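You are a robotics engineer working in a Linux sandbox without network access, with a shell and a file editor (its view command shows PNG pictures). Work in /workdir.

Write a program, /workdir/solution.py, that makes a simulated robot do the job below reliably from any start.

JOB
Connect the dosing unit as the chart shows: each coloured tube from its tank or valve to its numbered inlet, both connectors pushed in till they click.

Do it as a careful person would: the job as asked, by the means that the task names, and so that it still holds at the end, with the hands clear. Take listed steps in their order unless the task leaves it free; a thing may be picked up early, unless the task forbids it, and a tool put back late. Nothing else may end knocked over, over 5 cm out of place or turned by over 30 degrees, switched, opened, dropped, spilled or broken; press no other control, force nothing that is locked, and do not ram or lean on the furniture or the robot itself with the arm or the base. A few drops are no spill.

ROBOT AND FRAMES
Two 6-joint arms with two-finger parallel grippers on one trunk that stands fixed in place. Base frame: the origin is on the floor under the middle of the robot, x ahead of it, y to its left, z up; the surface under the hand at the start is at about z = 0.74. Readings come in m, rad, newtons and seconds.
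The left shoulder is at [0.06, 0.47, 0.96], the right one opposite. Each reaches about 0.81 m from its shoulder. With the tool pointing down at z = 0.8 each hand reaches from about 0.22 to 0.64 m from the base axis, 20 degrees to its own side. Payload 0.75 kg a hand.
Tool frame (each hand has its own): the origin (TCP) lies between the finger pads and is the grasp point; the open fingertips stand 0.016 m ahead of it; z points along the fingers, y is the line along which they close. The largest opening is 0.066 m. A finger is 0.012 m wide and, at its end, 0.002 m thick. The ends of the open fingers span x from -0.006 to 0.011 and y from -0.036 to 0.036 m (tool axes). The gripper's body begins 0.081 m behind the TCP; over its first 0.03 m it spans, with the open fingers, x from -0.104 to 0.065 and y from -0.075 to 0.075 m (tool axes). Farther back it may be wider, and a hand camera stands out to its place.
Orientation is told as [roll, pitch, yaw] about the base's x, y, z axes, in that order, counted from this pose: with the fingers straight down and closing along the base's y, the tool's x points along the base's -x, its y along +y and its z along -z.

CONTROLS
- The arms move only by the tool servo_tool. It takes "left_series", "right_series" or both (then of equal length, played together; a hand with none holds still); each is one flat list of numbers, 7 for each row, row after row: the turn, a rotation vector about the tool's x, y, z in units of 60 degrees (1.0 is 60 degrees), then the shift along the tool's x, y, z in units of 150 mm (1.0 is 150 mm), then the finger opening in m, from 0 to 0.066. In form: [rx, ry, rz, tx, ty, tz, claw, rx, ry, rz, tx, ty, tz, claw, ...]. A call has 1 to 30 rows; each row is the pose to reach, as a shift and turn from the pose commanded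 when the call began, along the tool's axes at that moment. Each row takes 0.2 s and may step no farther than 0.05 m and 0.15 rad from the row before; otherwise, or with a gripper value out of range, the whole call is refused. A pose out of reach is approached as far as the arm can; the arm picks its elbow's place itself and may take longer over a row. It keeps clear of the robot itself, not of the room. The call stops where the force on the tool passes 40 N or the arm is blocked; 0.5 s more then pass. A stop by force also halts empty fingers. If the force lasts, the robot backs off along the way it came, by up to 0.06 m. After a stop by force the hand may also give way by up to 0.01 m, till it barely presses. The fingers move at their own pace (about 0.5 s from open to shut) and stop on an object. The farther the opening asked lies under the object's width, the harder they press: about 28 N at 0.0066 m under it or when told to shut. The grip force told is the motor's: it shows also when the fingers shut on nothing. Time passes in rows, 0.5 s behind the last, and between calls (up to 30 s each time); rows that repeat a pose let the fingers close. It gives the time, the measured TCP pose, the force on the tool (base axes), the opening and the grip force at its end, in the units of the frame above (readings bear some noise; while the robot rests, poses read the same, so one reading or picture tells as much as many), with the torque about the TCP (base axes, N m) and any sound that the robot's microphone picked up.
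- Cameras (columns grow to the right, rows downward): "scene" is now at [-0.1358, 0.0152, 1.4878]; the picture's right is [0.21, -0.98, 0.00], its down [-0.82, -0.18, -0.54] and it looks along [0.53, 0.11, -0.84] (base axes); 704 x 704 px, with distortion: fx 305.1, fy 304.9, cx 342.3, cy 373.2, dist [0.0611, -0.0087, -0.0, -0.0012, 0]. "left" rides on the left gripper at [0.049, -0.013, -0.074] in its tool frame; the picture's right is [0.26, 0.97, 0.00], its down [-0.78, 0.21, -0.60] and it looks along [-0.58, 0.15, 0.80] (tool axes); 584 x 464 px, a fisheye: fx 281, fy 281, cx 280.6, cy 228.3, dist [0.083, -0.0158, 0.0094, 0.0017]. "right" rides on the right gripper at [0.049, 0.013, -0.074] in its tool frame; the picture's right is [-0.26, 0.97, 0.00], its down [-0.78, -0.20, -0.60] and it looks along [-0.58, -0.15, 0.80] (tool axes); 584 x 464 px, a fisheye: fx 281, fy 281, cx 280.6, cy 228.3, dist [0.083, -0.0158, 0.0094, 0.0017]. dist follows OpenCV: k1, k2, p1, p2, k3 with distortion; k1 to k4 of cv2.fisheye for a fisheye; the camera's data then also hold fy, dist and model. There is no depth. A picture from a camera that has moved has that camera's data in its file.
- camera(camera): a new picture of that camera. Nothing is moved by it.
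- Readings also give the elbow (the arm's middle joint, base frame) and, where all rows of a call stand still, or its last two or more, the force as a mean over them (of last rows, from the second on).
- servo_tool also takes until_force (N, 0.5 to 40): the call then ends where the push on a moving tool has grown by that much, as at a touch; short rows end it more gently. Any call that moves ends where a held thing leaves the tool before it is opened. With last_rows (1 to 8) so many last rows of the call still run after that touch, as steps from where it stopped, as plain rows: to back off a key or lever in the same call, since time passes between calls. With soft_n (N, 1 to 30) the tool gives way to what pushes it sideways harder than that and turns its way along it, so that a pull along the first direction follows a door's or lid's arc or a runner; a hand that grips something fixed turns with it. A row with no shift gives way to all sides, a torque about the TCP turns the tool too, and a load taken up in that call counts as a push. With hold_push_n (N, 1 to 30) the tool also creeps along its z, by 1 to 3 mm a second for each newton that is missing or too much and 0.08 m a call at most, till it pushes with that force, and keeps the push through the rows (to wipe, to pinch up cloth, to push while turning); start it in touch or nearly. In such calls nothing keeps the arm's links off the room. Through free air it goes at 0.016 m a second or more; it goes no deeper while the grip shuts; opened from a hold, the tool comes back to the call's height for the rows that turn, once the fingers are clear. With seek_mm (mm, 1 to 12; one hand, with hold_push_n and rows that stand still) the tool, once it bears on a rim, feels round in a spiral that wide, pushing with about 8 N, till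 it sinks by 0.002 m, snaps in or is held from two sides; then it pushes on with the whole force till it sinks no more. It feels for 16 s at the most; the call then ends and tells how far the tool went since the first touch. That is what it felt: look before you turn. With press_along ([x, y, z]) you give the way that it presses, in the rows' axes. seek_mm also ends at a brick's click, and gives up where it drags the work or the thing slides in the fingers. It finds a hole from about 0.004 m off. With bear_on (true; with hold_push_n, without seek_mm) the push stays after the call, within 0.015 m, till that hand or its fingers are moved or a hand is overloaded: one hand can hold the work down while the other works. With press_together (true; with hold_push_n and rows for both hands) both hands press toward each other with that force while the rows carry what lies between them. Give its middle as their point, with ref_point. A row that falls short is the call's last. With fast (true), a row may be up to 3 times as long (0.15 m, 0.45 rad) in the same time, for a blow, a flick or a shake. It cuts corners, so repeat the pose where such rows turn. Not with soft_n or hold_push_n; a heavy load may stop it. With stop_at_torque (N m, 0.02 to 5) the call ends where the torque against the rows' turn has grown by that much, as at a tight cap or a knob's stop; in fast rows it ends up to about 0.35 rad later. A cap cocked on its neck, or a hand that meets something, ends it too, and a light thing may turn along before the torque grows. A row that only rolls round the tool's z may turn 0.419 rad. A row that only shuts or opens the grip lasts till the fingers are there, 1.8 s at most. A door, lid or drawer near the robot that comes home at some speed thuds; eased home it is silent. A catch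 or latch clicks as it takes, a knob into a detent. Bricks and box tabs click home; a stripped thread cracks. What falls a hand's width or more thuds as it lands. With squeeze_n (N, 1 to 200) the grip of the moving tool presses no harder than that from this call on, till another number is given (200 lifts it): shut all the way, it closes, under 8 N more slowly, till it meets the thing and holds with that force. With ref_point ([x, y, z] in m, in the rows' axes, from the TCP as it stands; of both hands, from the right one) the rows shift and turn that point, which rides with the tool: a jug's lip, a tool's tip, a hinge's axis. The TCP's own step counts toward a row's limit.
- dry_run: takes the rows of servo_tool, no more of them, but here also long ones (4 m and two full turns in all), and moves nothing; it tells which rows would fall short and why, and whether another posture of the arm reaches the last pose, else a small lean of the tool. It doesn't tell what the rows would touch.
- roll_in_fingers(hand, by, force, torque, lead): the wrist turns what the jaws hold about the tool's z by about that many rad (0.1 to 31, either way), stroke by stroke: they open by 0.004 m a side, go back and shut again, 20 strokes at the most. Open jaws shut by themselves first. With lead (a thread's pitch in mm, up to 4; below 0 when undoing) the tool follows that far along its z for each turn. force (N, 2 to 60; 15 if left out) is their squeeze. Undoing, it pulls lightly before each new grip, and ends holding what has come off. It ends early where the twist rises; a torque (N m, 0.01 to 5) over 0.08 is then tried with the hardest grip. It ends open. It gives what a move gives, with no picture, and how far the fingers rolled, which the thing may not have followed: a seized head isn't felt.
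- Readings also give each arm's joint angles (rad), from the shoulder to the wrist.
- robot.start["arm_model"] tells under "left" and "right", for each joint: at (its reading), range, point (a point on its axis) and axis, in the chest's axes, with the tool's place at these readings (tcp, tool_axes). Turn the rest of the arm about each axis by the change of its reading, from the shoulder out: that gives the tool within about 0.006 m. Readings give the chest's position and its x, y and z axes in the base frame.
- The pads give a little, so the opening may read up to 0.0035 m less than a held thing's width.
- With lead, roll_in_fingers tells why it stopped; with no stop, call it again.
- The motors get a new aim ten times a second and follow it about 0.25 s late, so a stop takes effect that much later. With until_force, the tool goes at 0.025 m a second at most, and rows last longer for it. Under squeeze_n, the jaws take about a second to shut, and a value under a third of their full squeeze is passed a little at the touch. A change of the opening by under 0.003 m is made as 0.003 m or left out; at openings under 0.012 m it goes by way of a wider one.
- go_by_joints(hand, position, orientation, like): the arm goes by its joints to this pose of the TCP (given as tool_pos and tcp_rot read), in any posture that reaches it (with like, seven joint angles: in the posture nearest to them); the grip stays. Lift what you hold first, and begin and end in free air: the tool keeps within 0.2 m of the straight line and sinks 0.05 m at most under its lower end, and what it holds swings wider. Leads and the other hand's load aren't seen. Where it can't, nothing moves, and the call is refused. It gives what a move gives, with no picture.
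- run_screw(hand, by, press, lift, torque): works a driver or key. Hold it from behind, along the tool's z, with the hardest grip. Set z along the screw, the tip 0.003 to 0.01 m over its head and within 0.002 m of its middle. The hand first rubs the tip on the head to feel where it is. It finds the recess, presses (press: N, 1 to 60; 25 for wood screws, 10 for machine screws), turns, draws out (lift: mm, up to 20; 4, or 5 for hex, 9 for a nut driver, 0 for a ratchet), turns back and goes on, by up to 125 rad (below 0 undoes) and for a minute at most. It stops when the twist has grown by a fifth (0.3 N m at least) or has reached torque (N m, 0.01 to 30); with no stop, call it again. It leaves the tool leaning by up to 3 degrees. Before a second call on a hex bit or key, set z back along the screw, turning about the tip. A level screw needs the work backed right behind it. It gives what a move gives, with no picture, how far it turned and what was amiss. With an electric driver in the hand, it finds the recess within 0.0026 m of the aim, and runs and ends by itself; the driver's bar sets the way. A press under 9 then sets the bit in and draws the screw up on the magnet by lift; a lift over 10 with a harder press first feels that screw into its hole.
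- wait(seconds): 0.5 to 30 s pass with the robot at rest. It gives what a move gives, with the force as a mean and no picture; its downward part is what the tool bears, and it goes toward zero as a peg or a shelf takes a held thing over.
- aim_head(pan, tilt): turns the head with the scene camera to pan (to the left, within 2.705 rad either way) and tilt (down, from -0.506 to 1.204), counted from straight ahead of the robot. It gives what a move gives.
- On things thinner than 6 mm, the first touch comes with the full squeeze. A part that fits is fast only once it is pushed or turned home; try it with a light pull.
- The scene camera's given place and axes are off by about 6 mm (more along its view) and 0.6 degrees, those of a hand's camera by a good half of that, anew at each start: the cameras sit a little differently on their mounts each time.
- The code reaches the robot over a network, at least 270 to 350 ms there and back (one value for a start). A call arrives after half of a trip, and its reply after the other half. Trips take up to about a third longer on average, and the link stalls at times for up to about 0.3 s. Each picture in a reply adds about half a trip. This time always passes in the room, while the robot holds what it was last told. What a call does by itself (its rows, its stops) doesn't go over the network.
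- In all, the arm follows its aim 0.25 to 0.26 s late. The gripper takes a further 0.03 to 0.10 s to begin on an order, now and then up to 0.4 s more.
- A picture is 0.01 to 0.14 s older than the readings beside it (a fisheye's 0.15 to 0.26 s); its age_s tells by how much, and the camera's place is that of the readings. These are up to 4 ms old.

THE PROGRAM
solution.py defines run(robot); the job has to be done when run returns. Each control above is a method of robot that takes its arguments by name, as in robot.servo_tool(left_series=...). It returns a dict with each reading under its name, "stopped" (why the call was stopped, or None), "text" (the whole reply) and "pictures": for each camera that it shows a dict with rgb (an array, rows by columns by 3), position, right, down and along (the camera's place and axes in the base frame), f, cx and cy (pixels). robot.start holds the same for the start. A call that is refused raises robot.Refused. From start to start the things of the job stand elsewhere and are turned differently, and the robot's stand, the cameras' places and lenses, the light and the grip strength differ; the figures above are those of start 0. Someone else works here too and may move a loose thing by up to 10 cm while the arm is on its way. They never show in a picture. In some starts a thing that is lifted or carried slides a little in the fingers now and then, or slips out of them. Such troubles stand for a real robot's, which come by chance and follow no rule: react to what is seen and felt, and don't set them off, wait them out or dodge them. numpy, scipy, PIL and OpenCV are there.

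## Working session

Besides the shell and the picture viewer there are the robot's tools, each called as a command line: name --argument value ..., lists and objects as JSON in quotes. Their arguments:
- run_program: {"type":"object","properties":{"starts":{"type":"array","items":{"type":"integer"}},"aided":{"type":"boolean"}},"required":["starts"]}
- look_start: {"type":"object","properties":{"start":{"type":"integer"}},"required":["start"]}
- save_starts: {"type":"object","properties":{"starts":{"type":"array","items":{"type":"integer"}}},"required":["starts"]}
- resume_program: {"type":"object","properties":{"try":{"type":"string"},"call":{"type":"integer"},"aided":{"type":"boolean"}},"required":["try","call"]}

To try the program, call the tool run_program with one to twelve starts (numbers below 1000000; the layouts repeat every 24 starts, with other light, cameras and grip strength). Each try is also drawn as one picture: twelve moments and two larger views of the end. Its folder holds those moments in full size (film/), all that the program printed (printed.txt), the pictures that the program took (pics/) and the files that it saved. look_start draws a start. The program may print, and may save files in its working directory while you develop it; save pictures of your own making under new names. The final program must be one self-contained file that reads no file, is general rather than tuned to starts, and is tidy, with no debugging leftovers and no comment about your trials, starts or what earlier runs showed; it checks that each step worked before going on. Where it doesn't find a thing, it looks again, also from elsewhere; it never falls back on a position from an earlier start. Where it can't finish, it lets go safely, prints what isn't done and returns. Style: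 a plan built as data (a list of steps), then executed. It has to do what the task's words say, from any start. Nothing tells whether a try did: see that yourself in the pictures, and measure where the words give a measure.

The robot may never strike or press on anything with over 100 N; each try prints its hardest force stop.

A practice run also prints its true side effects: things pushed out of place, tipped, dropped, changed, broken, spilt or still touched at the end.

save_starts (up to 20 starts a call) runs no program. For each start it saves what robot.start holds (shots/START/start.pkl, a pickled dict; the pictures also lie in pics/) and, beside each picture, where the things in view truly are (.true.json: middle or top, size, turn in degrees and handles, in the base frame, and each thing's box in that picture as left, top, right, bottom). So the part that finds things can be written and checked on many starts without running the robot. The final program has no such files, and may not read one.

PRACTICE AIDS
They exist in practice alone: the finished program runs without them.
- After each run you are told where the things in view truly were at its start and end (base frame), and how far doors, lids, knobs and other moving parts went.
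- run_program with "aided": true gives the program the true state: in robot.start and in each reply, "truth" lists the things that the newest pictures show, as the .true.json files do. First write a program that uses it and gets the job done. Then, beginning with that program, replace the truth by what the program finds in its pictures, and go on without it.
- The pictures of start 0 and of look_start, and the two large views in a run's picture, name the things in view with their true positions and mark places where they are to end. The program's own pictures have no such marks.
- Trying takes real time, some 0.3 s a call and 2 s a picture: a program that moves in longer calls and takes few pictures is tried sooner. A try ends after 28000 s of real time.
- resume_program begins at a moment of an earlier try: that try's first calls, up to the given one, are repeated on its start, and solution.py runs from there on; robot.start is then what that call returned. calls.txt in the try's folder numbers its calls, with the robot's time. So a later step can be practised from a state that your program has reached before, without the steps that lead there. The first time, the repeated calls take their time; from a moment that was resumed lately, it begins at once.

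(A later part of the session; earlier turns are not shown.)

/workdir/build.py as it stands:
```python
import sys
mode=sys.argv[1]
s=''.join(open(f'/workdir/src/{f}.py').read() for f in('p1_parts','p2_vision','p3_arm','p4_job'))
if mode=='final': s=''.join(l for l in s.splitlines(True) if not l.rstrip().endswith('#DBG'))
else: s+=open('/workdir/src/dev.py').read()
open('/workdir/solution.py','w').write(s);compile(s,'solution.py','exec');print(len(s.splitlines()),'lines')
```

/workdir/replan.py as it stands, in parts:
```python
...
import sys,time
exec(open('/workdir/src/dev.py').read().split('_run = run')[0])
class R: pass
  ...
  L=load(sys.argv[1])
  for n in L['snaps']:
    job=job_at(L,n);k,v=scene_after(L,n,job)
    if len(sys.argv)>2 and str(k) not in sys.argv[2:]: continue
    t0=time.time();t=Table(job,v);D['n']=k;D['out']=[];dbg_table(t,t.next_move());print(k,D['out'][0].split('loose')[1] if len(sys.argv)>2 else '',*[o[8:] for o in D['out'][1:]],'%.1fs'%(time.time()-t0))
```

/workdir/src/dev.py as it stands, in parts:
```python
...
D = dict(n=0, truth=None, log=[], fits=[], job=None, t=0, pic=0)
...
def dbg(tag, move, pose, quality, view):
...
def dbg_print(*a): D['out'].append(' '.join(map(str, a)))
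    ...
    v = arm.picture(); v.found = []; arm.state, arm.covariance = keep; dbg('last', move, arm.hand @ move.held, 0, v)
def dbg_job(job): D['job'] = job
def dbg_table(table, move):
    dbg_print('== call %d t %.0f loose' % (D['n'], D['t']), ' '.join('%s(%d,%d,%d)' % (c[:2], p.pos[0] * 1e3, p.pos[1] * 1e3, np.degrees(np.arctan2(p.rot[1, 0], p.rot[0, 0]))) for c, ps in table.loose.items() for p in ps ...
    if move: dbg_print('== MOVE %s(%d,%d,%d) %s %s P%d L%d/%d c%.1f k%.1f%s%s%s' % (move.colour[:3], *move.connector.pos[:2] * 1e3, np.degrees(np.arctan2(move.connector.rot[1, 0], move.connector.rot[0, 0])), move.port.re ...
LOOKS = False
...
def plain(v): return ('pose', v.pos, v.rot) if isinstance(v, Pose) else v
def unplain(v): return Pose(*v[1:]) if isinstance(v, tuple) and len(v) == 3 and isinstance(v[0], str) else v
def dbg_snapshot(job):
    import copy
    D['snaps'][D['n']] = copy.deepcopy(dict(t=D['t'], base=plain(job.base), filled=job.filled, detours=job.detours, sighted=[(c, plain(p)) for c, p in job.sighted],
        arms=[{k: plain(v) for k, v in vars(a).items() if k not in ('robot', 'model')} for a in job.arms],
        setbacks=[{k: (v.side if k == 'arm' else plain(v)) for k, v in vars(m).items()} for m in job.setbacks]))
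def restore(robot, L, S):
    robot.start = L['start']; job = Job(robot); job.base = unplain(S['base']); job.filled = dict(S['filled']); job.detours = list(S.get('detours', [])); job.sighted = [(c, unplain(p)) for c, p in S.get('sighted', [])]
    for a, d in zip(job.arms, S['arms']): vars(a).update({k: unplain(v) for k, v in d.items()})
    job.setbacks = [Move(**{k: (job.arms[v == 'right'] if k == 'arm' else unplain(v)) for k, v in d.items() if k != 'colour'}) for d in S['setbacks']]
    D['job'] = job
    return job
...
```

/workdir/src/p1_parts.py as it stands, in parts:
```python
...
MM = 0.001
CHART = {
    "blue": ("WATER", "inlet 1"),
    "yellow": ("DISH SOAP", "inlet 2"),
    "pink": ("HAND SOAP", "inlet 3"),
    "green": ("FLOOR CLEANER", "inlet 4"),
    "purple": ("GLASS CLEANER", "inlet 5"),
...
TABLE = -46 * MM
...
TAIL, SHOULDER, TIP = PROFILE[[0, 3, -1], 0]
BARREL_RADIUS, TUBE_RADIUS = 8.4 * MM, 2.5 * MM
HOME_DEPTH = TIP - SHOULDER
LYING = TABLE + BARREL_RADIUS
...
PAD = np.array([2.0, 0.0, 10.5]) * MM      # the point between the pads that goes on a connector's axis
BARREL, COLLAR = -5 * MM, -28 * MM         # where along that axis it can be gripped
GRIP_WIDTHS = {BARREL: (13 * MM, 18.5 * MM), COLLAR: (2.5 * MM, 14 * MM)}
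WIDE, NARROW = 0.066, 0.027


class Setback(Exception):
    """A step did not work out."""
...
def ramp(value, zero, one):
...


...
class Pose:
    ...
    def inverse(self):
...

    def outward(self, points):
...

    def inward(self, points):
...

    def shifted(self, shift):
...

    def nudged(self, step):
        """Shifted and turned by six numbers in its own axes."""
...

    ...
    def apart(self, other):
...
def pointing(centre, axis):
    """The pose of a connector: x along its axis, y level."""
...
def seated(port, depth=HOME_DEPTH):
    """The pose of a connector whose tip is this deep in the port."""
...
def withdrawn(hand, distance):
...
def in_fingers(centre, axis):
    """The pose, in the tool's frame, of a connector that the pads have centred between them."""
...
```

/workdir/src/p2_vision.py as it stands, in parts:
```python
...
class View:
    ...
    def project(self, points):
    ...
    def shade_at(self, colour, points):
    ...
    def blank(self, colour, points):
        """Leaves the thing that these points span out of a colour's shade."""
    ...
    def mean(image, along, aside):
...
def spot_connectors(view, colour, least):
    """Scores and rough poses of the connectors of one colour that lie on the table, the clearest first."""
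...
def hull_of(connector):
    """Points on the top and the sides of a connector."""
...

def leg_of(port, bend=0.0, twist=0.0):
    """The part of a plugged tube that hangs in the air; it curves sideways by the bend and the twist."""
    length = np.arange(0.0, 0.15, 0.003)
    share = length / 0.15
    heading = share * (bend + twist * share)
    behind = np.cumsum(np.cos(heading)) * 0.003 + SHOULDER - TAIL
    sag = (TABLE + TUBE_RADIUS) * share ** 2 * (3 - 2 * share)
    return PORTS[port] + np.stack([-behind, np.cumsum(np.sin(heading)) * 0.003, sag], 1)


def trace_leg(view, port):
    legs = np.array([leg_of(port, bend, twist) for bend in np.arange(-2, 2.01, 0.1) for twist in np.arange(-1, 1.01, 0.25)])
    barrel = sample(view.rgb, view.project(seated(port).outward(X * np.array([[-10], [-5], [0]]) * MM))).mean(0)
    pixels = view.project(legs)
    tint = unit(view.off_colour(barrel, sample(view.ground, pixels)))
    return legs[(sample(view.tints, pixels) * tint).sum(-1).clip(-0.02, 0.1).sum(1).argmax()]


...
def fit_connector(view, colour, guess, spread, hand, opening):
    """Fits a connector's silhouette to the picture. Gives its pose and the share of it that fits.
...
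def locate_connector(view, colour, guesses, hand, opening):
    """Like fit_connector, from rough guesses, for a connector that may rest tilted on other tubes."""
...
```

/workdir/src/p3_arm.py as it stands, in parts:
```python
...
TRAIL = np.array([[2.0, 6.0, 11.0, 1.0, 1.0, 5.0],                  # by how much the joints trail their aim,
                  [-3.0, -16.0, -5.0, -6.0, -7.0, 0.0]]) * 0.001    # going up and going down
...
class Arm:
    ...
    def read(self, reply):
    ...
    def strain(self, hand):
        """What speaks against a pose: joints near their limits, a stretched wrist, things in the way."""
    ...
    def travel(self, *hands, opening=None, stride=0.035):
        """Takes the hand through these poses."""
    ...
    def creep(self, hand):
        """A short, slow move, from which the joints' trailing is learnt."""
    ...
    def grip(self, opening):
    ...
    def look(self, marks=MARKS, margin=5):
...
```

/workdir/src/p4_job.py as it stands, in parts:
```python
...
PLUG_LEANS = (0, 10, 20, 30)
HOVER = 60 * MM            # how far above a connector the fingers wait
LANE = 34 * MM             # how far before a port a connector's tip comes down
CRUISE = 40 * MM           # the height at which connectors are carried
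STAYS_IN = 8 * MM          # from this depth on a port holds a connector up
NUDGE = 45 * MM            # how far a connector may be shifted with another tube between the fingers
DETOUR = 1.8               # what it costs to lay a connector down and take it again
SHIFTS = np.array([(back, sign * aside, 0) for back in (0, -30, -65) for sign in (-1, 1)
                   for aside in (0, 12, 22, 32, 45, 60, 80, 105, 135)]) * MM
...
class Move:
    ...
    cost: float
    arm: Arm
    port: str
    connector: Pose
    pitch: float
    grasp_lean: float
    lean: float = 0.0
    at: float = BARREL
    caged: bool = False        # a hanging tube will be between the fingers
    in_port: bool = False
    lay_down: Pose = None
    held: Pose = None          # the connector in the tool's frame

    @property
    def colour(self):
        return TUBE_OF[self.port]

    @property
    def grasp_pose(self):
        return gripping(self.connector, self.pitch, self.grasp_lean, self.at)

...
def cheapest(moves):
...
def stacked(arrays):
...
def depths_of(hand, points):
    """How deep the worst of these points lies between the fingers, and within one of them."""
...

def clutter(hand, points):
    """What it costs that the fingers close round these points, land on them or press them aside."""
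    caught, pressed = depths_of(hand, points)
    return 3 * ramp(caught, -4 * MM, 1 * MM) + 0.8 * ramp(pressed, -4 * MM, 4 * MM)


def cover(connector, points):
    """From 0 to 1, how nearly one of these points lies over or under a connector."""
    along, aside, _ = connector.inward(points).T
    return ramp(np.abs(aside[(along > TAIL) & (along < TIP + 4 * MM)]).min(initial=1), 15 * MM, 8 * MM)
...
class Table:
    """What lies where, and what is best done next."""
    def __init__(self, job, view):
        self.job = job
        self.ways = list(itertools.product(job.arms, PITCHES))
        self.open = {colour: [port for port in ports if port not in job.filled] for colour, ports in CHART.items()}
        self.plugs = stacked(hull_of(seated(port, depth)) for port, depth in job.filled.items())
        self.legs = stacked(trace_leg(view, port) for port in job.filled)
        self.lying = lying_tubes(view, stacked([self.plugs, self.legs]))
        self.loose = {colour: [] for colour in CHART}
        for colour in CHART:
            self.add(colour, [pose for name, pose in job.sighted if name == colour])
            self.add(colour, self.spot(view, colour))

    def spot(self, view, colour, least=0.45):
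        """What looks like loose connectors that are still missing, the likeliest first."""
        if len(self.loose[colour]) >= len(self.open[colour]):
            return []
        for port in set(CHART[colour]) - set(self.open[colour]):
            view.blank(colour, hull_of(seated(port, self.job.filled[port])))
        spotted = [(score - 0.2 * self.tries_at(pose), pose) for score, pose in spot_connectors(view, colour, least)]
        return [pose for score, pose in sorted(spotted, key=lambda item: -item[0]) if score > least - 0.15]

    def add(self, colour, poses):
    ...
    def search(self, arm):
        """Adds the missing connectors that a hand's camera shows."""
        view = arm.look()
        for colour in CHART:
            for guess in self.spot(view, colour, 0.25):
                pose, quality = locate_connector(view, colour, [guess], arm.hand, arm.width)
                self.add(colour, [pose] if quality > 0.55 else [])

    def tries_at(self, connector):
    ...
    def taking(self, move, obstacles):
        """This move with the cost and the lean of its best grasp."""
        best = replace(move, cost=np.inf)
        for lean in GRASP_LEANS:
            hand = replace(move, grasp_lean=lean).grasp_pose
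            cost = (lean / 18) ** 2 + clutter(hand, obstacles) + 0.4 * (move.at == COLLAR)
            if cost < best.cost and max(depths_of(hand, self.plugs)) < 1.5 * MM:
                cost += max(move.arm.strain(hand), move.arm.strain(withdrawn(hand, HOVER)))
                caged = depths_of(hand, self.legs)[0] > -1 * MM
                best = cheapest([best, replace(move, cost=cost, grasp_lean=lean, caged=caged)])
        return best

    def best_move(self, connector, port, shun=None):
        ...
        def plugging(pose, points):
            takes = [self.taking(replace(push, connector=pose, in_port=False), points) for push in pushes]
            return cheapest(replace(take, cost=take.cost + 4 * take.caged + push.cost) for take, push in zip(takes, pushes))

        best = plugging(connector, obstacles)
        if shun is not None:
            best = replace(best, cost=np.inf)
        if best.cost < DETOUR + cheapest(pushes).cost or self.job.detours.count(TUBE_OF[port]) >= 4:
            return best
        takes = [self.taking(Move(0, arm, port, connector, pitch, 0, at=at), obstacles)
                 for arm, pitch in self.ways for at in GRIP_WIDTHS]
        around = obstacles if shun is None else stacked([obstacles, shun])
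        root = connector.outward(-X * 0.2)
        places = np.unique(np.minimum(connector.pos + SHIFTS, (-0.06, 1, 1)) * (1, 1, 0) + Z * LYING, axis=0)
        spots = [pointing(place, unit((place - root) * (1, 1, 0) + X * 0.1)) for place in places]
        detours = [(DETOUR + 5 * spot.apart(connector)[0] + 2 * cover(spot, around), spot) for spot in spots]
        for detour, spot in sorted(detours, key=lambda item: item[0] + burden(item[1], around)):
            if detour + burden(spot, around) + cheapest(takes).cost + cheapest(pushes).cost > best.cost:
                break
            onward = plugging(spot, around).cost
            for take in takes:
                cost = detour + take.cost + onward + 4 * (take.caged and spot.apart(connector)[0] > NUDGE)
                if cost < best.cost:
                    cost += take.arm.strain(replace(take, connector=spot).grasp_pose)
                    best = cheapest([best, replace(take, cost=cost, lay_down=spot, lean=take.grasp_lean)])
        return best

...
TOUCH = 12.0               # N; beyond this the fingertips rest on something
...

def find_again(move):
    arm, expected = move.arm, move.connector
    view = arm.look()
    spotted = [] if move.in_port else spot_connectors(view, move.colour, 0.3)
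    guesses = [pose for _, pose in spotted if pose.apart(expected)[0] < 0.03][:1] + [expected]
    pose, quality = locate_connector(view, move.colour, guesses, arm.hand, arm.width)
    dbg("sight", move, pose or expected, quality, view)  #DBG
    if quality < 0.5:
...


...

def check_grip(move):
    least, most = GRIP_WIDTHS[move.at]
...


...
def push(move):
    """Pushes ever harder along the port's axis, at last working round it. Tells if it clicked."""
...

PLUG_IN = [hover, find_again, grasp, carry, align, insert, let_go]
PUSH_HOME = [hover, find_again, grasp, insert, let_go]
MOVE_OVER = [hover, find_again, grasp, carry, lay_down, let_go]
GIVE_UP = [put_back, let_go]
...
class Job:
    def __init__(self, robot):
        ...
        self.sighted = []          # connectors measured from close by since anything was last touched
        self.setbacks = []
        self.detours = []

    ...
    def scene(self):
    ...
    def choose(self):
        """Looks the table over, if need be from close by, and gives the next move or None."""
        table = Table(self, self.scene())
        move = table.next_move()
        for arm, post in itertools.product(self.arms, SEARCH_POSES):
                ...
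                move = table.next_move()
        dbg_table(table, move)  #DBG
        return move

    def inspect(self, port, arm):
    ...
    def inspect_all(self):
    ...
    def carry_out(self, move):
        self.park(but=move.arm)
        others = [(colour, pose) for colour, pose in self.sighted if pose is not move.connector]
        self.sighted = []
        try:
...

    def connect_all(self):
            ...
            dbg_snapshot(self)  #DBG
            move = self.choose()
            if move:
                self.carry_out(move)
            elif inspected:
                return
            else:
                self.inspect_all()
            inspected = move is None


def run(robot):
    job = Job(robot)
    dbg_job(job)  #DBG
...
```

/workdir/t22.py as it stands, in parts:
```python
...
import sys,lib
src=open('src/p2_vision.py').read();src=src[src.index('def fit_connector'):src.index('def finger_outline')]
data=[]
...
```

View /workdir/v/a.png

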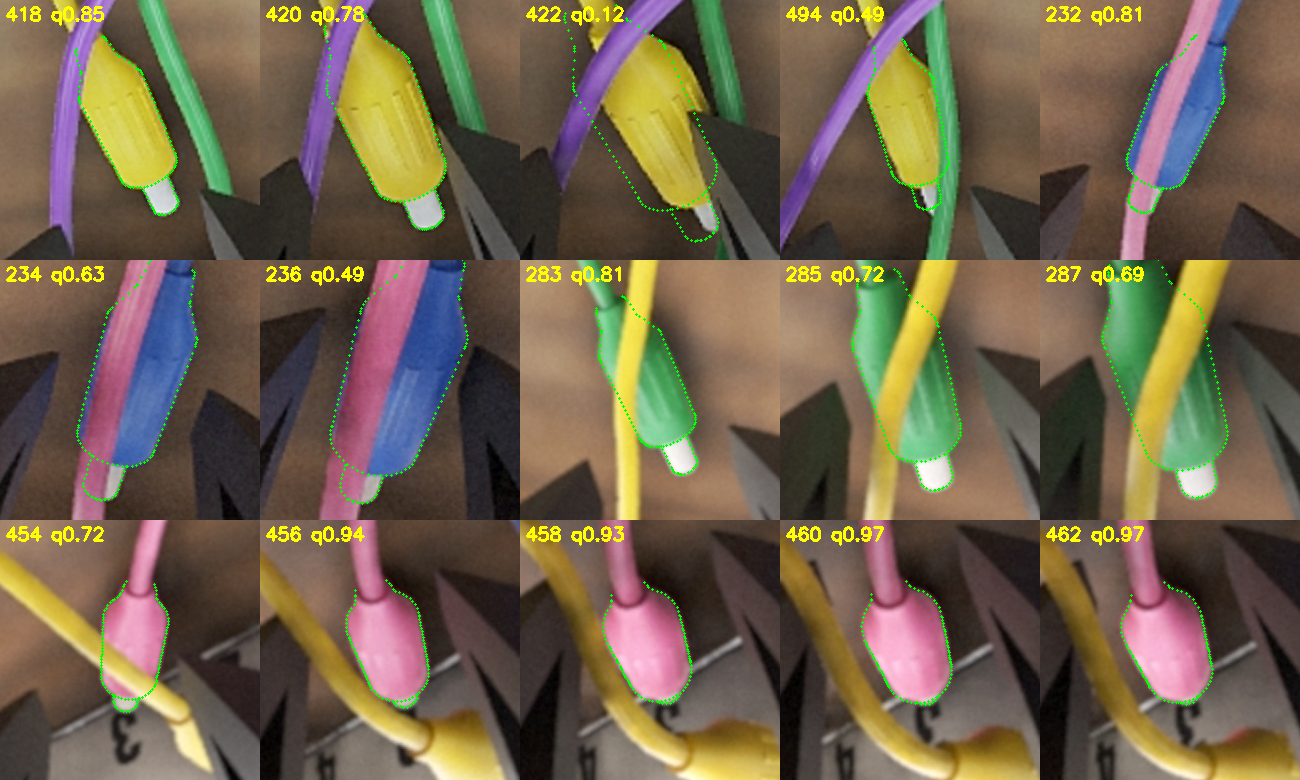

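```bash
cd /workdir && cp -r src src_021 && python - <<'E'
def sub(s,a,b):
    assert s.count(a)==1,(s.count(a),a)
    return s.replace(a,b)
p='src/p1_parts.py';s=open(p).read()
s=sub(s,'''BARREL, COLLAR = -5 * MM, -28 * MM         # where along that axis it can be gripped
GRIP_WIDTHS = {BARREL: (13 * MM, 18.5 * MM), COLLAR: (2.5 * MM, 14 * MM)}
WIDE, NARROW = 0.066, 0.027
''','''BARREL, COLLAR, TUBE = -5 * MM, -28 * MM, -48 * MM      # where along that axis it can be gripped
GRIP_WIDTHS = {BARREL: (13 * MM, 18.5 * MM), COLLAR: (2.5 * MM, 14 * MM), TUBE: (1.2 * MM, 8 * MM)}
WIDE, NARROW, SHUT = 0.066, 0.027, 0.0
''')
open(p,'w').write(s)

p='src/p2_vision.py';s=open(p).read()
s=sub(s,'''def leg_of(port''','''def spine_of(connector):
    return connector.outward(X * np.linspace(-14, 10, 7)[:, None] * MM)


def sag(length):
    """The height of a plugged tube at this length behind its connector."""
    share = ramp(length, 0, 0.15)
    return (TABLE + TUBE_RADIUS) * share ** 2 * (3 - 2 * share)


def leg_of(port''')
s=sub(s,'''    sag = (TABLE + TUBE_RADIUS) * share ** 2 * (3 - 2 * share)
''','')
s=sub(s,"* 0.003, sag], 1)","* 0.003, sag(length)], 1)")
s=sub(s,"view.project(seated(port).outward(X * np.array([[-10], [-5], [0]]) * MM))).mean(0)","view.project(spine_of(seated(port)))).mean(0)")
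open(p,'w').write(s)

p='src/p4_job.py';s=open(p).read()
s=sub(s,'''NUDGE = 45 * MM            # how far a connector may be shifted with another tube between the fingers
DETOUR = 1.8               # what it costs to lay a connector down and take it again
''','''NUDGE = 45 * MM            # so far a connector is shifted without lifting it
DETOUR = 1.8               # what it costs to lay a connector down and take it again
PARTING = 1.5              # what it costs to push hanging tubes out of the fingers' way
GRIP_COSTS = {BARREL: 0.0, COLLAR: 0.4, TUBE: 1.5}
''')
s=sub(s,'''    caged: bool = False        # a hanging tube will be between the fingers
''','')
s=sub(s,'''def clutter(hand, points):
    """What it costs that the fingers close round these points, land on them or press them aside."""
    caught, pressed = depths_of(hand, points)
    return 3 * ramp(caught, -4 * MM, 1 * MM) + 0.8 * ramp(pressed, -4 * MM, 4 * MM)
''','''def clutter(hand, points):
    """What it costs that the fingers close round these points, land on them or press them aside."""
    def cost(some):
        caught, pressed = depths_of(hand, some)
        return 3 * ramp(caught, -4 * MM, 1 * MM) + 0.8 * ramp(pressed, -4 * MM, 4 * MM)

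    hanging = (points[:, 2] > LYING + 12 * MM) & (points[:, 0] < TAIL - SHOULDER)
    return cost(points[~hanging]) + min(cost(points[hanging]), PARTING)
''')
s=sub(s,'''    def spot(self, view, colour, least=0.45):
        """What looks like loose connectors that are still missing, the likeliest first."""
        if len(self.loose[colour]) >= len(self.open[colour]):
            return []
        for port in set(CHART[colour]) - set(self.open[colour]):
            view.blank(colour, hull_of(seated(port, self.job.filled[port])))
        spotted = [(score - 0.2 * self.tries_at(pose), pose) for score, pose in spot_connectors(view, colour, least)]
        return [pose for score, pose in sorted(spotted, key=lambda item: -item[0]) if score > least - 0.15]
''','''    def spot(self, view, colour, least):
        """What looks like loose connectors that are still missing, the likeliest first."""
        if len(self.loose[colour]) >= len(self.open[colour]):
            return []
        for port in set(CHART[colour]) - set(self.open[colour]):
            view.blank(colour, stacked(hull_of(seated(port, depth)) for depth in (HOME_DEPTH, -10 * MM)))
        before = self.job.last_seen[colour]
        spotted = [(score + 0.2 * any(pose.apart(old)[0] < 20 * MM for old in before), pose)
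                   for score, pose in spot_connectors(view, colour, least - 0.2)]
        spotted += [(least + 0.02, old) for old in before if view.shade_at("any", spine_of(old)).mean() > 0.6]
        spotted = [(score - 0.1 * self.tries_at(pose), pose) for score, pose in spotted]
        return [pose for score, pose in sorted(spotted, key=lambda item: -item[0]) if score > least]
''')
s=sub(s,"self.add(colour, self.spot(view, colour))","self.add(colour, self.spot(view, colour, 0.74))")
s=sub(s,"self.spot(view, colour, 0.25):","self.spot(view, colour, 0.45):")
s=sub(s,'''[pose] if quality > 0.55 else [])''','''[pose] if quality > 0.5 else [])''')
s=sub(s,'''clutter(hand, obstacles) + 0.4 * (move.at == COLLAR)''','''clutter(hand, obstacles) + GRIP_COSTS[move.at]''')
s=sub(s,'''                caged = depths_of(hand, self.legs)[0] > -1 * MM
                best = cheapest([best, replace(move, cost=cost, grasp_lean=lean, caged=caged)])
''','''                best = cheapest([best, replace(move, cost=cost, grasp_lean=lean)])
''')
s=sub(s,"take.cost + 4 * take.caged + push.cost","take.cost + push.cost")
s=sub(s,"for arm, pitch in self.ways for at in GRIP_WIDTHS]","for arm, pitch in self.ways for at in GRIP_COSTS]")
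s=sub(s,"onward + 4 * (take.caged and spot.apart(connector)[0] > NUDGE)","onward")
old=s[s.index("def find_again("):s.index("def check_grip(")]
new='''def sight(move, view):
    """Looks for the connector near its supposed place, and for its barrel's colour if it is half hidden."""
    arm, expected = move.arm, move.connector
    spotted = [] if move.in_port else spot_connectors(view, move.colour, 0.5)
    guesses = [pose for _, pose in spotted if pose.apart(expected)[0] < 0.03][:1] + [expected]
    pose, quality = locate_connector(view, move.colour, guesses, arm.hand, arm.width)
    dbg("sight", move, pose or expected, quality, view)  #DBG
    if quality < 0.4:
        raise Setback(f"the {move.colour} connector is not where it was seen")
    move.connector = pose


def find_again(move):
    arm, expected = move.arm, move.connector
    move.view = arm.look()
    sight(move, move.view)
    moved = np.greater(move.connector.apart(expected), (15 * MM, 0.25)).any()
    if not move.in_port and (moved or arm.strain(move.grasp_pose) == np.inf):
        raise Rethink


def part_tubes(move):
    """Where tubes hang in the way, the fingers go down shut through a gap, to open below them."""
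    arm, view, hand = move.arm, move.view, move.grasp_pose
    line = hand.outward(PAD - Z * np.arange(12, 60)[:, None] * MM)
    crossing = line[np.abs(line[:, 2] - sag(TAIL - SHOULDER - line[:, 0])).argmin()]
    offsets = np.arange(-24, 25) * MM
    points = crossing + offsets[:, None, None] * hand.rot[:, 1] + np.arange(-6, 7, 2)[:, None] * MM * move.connector.rot[:, 0]
    view.blank(move.colour, stacked(hull_of(move.connector.nudged(np.r_[-back, 0, 0, 0, 0, 0])) for back in (0, 0.03)))
    blocked = sum(view.shade_at(colour, points) for colour in CHART).mean(1)
    dbg_print("   blocked", "".join(str(min(9, int(b * 10))) for b in blocked))  #DBG
    if blocked[np.abs(offsets) < NARROW / 2 + 4 * MM].sum() > 2:
        risk = ndimage.gaussian_filter1d(blocked, 3.5) + 4 * np.abs(offsets) + (np.abs(offsets) > NARROW / 2)
        entry = hand.shifted(offsets[risk.argmin()] * hand.rot[:, 1])
        dbg_print("  !! heard 0 PART %d" % (offsets[risk.argmin()] * 1e3))  #DBG
        arm.travel(withdrawn(entry, HOVER), opening=SHUT, stride=5 * MM)
        arm.travel(withdrawn(entry, ABOVE), stride=8 * MM)
        arm.travel(withdrawn(hand, ABOVE), stride=5 * MM)
        arm.grip(NARROW)


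def grasp(move):
    arm = move.arm
    spread = (4 * MM, 4 * MM, 2 * MM, 0.08, 0.12)
    for height in (ABOVE, 0, 0, 0):
        arm.creep(withdrawn(move.grasp_pose, height))
        view = arm.look()
        pose, quality = fit_connector(view, move.colour, move.connector, spread, arm.hand, arm.width)
        dbg("sight", move, pose, quality, view)  #DBG
        if quality < 0.4:
            sight(move, view)
        else:
            move.connector = pointing(pose.pos, pose.rot[:, 0])
        miss = arm.hand.inward(move.grasp_pose.outward(PAD)) - PAD
        if height == 0 and abs(miss[1]) > 6 * MM:
            arm.creep(withdrawn(arm.hand, ABOVE))
        elif (np.abs(miss) < np.array([3, 2.5, 1.8]) * MM).all() or (height == 0 and arm.force[2] > TOUCH):
            break
    lying = arm.hand.inverse() @ move.connector
    move.held = in_fingers(lying.pos, lying.rot[:, 0])
    arm.trail = TRAIL
    arm.grip(SHUT)
    dbg_print("   grasp miss", miss * 1e3, arm.width)  #DBG
    check_grip(move)


'''
s=s.replace(old,new)
s=sub(s,'''HOVER = 60 * MM            # how far above a connector the fingers wait
''','''HOVER = 60 * MM            # how far above a connector the fingers wait
ABOVE = 19 * MM            # and how far to be just clear of it
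''')
s=sub(s,'''    held: Pose = None          # the connector in the tool's frame
''','''    view: View = None          # the picture from above the connector
    held: Pose = None          # the connector in the tool's frame
''')
s=sub(s,"PLUG_IN = [hover, find_again, grasp","PLUG_IN = [hover, find_again, part_tubes, grasp")
s=sub(s,"MOVE_OVER = [hover, find_again, grasp","MOVE_OVER = [hover, find_again, part_tubes, grasp")
s=sub(s,'''        self.setbacks = []
''','''        self.last_seen = {colour: [] for colour in CHART}
        self.setbacks = []
''')
s=sub(s,'''        table = Table(self, self.scene())
''','''        view = self.scene()
        self.filled = {port: depth for port, depth in self.filled.items()
                       if view.shade_at("any", spine_of(seated(port, depth))).mean() > 0.3}
        table = Table(self, view)
''')
s=sub(s,'''        dbg_table(table, move)  #DBG
''','''        dbg_table(table, move)  #DBG
        self.last_seen = table.loose
''')
s=sub(s,'''        others = [(colour, pose) for colour, pose in self.sighted if pose is not move.connector]
''','''        planned = move.connector
        others = [(colour, pose) for colour, pose in self.sighted if pose is not planned]
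        self.last_seen[move.colour] = [pose for pose in self.last_seen[move.colour] if pose is not planned]
''')
s=sub(s,'''            move = self.choose()
            if move:
                self.carry_out(move)
            elif inspected:
                return
            else:
                self.inspect_all()
            inspected = move is None
''','''            try:
                move = self.choose()
                if move:
                    self.carry_out(move)
                elif inspected:
                    return
                else:
                    self.inspect_all()
                inspected = move is None
            except Setback as setback:
                print(f"Setback: {setback}.")
''')
open(p,'w').write(s)
p='src/dev.py';s=open(p).read()
s=sub(s,"' COLLAR' * (move.at == COLLAR), ' CAGED' * bool(move.caged),","' COLLAR' * (move.at == COLLAR), ' TUBE' * (move.at == TUBE),")
s=sub(s,"for k, v in vars(m).items()} for m","for k, v in vars(m).items() if k != 'view'} for m")
s=sub(s,"if k != 'colour'}","if k not in ('colour', 'caged')}")
s=sub(s,"detours=job.detours,","detours=job.detours, last_seen={c: [plain(p) for p in ps] for c, ps in job.last_seen.items()},")
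s=sub(s,"    D['job'] = job\n    return job","    job.last_seen.update({c: [unplain(p) for p in ps] for c, ps in S.get('last_seen', {}).items()})\n    for a in job.arms: a.force = np.zeros(3)\n    D['job'] = job\n    return job")
open(p,'w').write(s)
s=open('replan.py').read()
s=sub(s,"  for n in L['snaps']:\n","  mem=None\n  for n in L['snaps']:\n")
s=sub(s,"t0=time.time();t=Table(job,v);","job.last_seen=mem or job.last_seen;t0=time.time();t=Table(job,v);mem=t.loose;")
open('replan.py','w').write(s)
E
python build.py dev; python replan.py 022_start25; python replan.py 022_start28
```

```text
1588 lines
27  blu(-130,323,-24) WATER l P12 L10/0 c1.2 k0.0 1.5s
61  blu(-130,323,-24) WATER l P12 L10/0 c1.2 k0.0 1.4s
93  blu(-130,323,-24) WATER l P12 L10/0 c1.2 k0.0 1.3s
131  blu(-151,250,-47) i1 l P12 L-10/0 c3.0 k2.5 3.8s
164  blu(-151,250,-47) i1 l P12 L10/0 c3.1 k1.6 3.6s
197  pin(-109,140,-24) i3 l P24 L10/-10 c0.9 k0.0 1.1s
229  pin(-80,203,36) HAND  l P18 L0/0 c0.1 k0.0 1.1s
266  blu(-151,249,-48) i1 l P12 L20/0 c1.8 k0.0 1.1s
284  blu(-151,249,-47) i1 l P12 L20/0 c1.7 k0.0 1.1s
290  yel(-288,401,20) i2 l P18 L0/0 c0.5 k0.0 0.6s
299  blu(-151,249,-48) i1 l P12 L20/0 c1.8 k0.0 1.0s
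308  blu(-151,249,-48) i1 l P12 L20/0 c1.8 k0.0 1.0s
326  pin(-81,200,48) HAND  l P18 L-10/0 c0.4 k0.0 1.0s
332  yel(-187,414,0) i2 l P12 L10/-10 c1.9 k0.0 0.6s
346  blu(-147,233,-59) i1 l P18 L-10/0 c2.3 k1.5 1.7s
379  pin(-81,200,48) HAND  l P18 L-10/0 c0.4 k0.0 1.0s
415  yel(-64,-62,12) i2 r P30 L0/20 c3.7 k1.5 0.8s
428  yel(-60,-46,24) i2 r P30 L-10/20 c4.4 k1.5 1.2s
439  yel(-60,-46,24) i2 r P30 L-10/20 c4.8 k1.5 1.2s
491  yel(-60,-47,24) i2 r P30 L-10/20 c4.8 k1.5 1.2s
499  yel(-60,-46,24) i2 r P30 L-10/20 c5.2 k1.5 1.2s
509  0.6s
562  0.6s
27  yel(-105,-136,-24) DISH  r P18 L0/0 c0.1 k0.0 1.4s
61  blu(-76,355,-11) WATER l P12 L0/0 c0.2 k0.0 1.4s
93  pur(-72,50,4) GLASS l P24 L-20/0 c1.5 k0.0 1.2s
126  blu(-76,355,-11) WATER l P18 L10/0 c1.2 k0.9 1.3s
159  gre(-71,-259,34) FLOOR r P12 L-20/0 c2.0 k0.0 1.2s
191  pur(-22,-19,0) i5 r P18 L0/0 c3.7 k3.7 1.6s
229  gre(-89,-165,29) i4 r P12 L0/0 c2.2 k1.6 1.7s
245  gre(-89,-165,28) i4 r P12 L0/0 c2.1 k1.5 1.9s
280  gre(-89,-165,28) i4 r P18 L-20/0 c2.8 k1.5 1.8s
296  gre(-85,-112,35) i4 r P18 L-20/0 c1.3 k0.0 1.1s
328  gre(-82,-112,34) i4 r P12 L-10/0 c0.5 k0.0 0.7s
346  gre(-65,-132,24) i4 r P12 L-10/0 c2.0 k1.1 0.7s
363  gre(-88,-97,39) i4 r P18 L-20/0 c2.7 k0.0 0.7s
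400  pin(-22,20,-36) i3 r P12 L10/10 c5.5 k1.5 TUBE TO(-87,-11) 0.8s
451  pin(-22,20,-36) i3 r P12 L10/10 c5.5 k1.5 TUBE TO(-87,-11) 0.8s
471  pin(-24,21,-32) i3 r P12 L10/10 c5.9 k1.5 TUBE TO(-89,-10) 0.8sTraceback (most recent call last):
  File "/workdir/replan.py", line 13, in <module>
    job=job_at(L,n);k,v=scene_after(L,n,job)
                        ~~~~~~~~~~~^^^^^^^^^
  File "/workdir/replan.py", line 7, in scene_after
    k=min(i+1 for i,e in enumerate(L['log']) if e[0]=='camera' and e[1]['camera']=='scene' and i+1>n)
ValueError: min() iterable argument is empty
```

```bash
cd /workdir; ls; wc -l src/*.py
```

```text
an.py
an2.py
ba0.pkl
ba0.py
bench.pkl
bench.py
body.py
build.py
cmdlog.py
core0.py
exp1.py
exp2.py
exp3.py
exp4.py
exphead.py
kin0.py
lib.py
mkbench.py
mont.py
pics
replan.py
rl.py
runs
scenes.py
shots
sm.py
solution.py
src
src_021
start0
t1.py
t10.py
t11.py
t12.py
t13.py
t14.py
t15.py
t16.py
t17.py
t18.py
t19.py
t2.pkl
t2.py
t20.py
t21.py
t22.py
t23.py
t24.py
t25.py
t26.py
t27.py
t28.py
t29.py
t3.py
t4.pkl
t4.py
t5.pkl
t5.py
t6.py
t7.py
t8.py
t9.py
tri.py
v
vis0.py
   70 src/dev.py
   24 src/exp_wiggle.py
   56 src/motion.py
  198 src/p1_parts.py
  413 src/p2_vision.py
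  294 src/p3_arm.py
  613 src/p4_job.py
 1668 total
```

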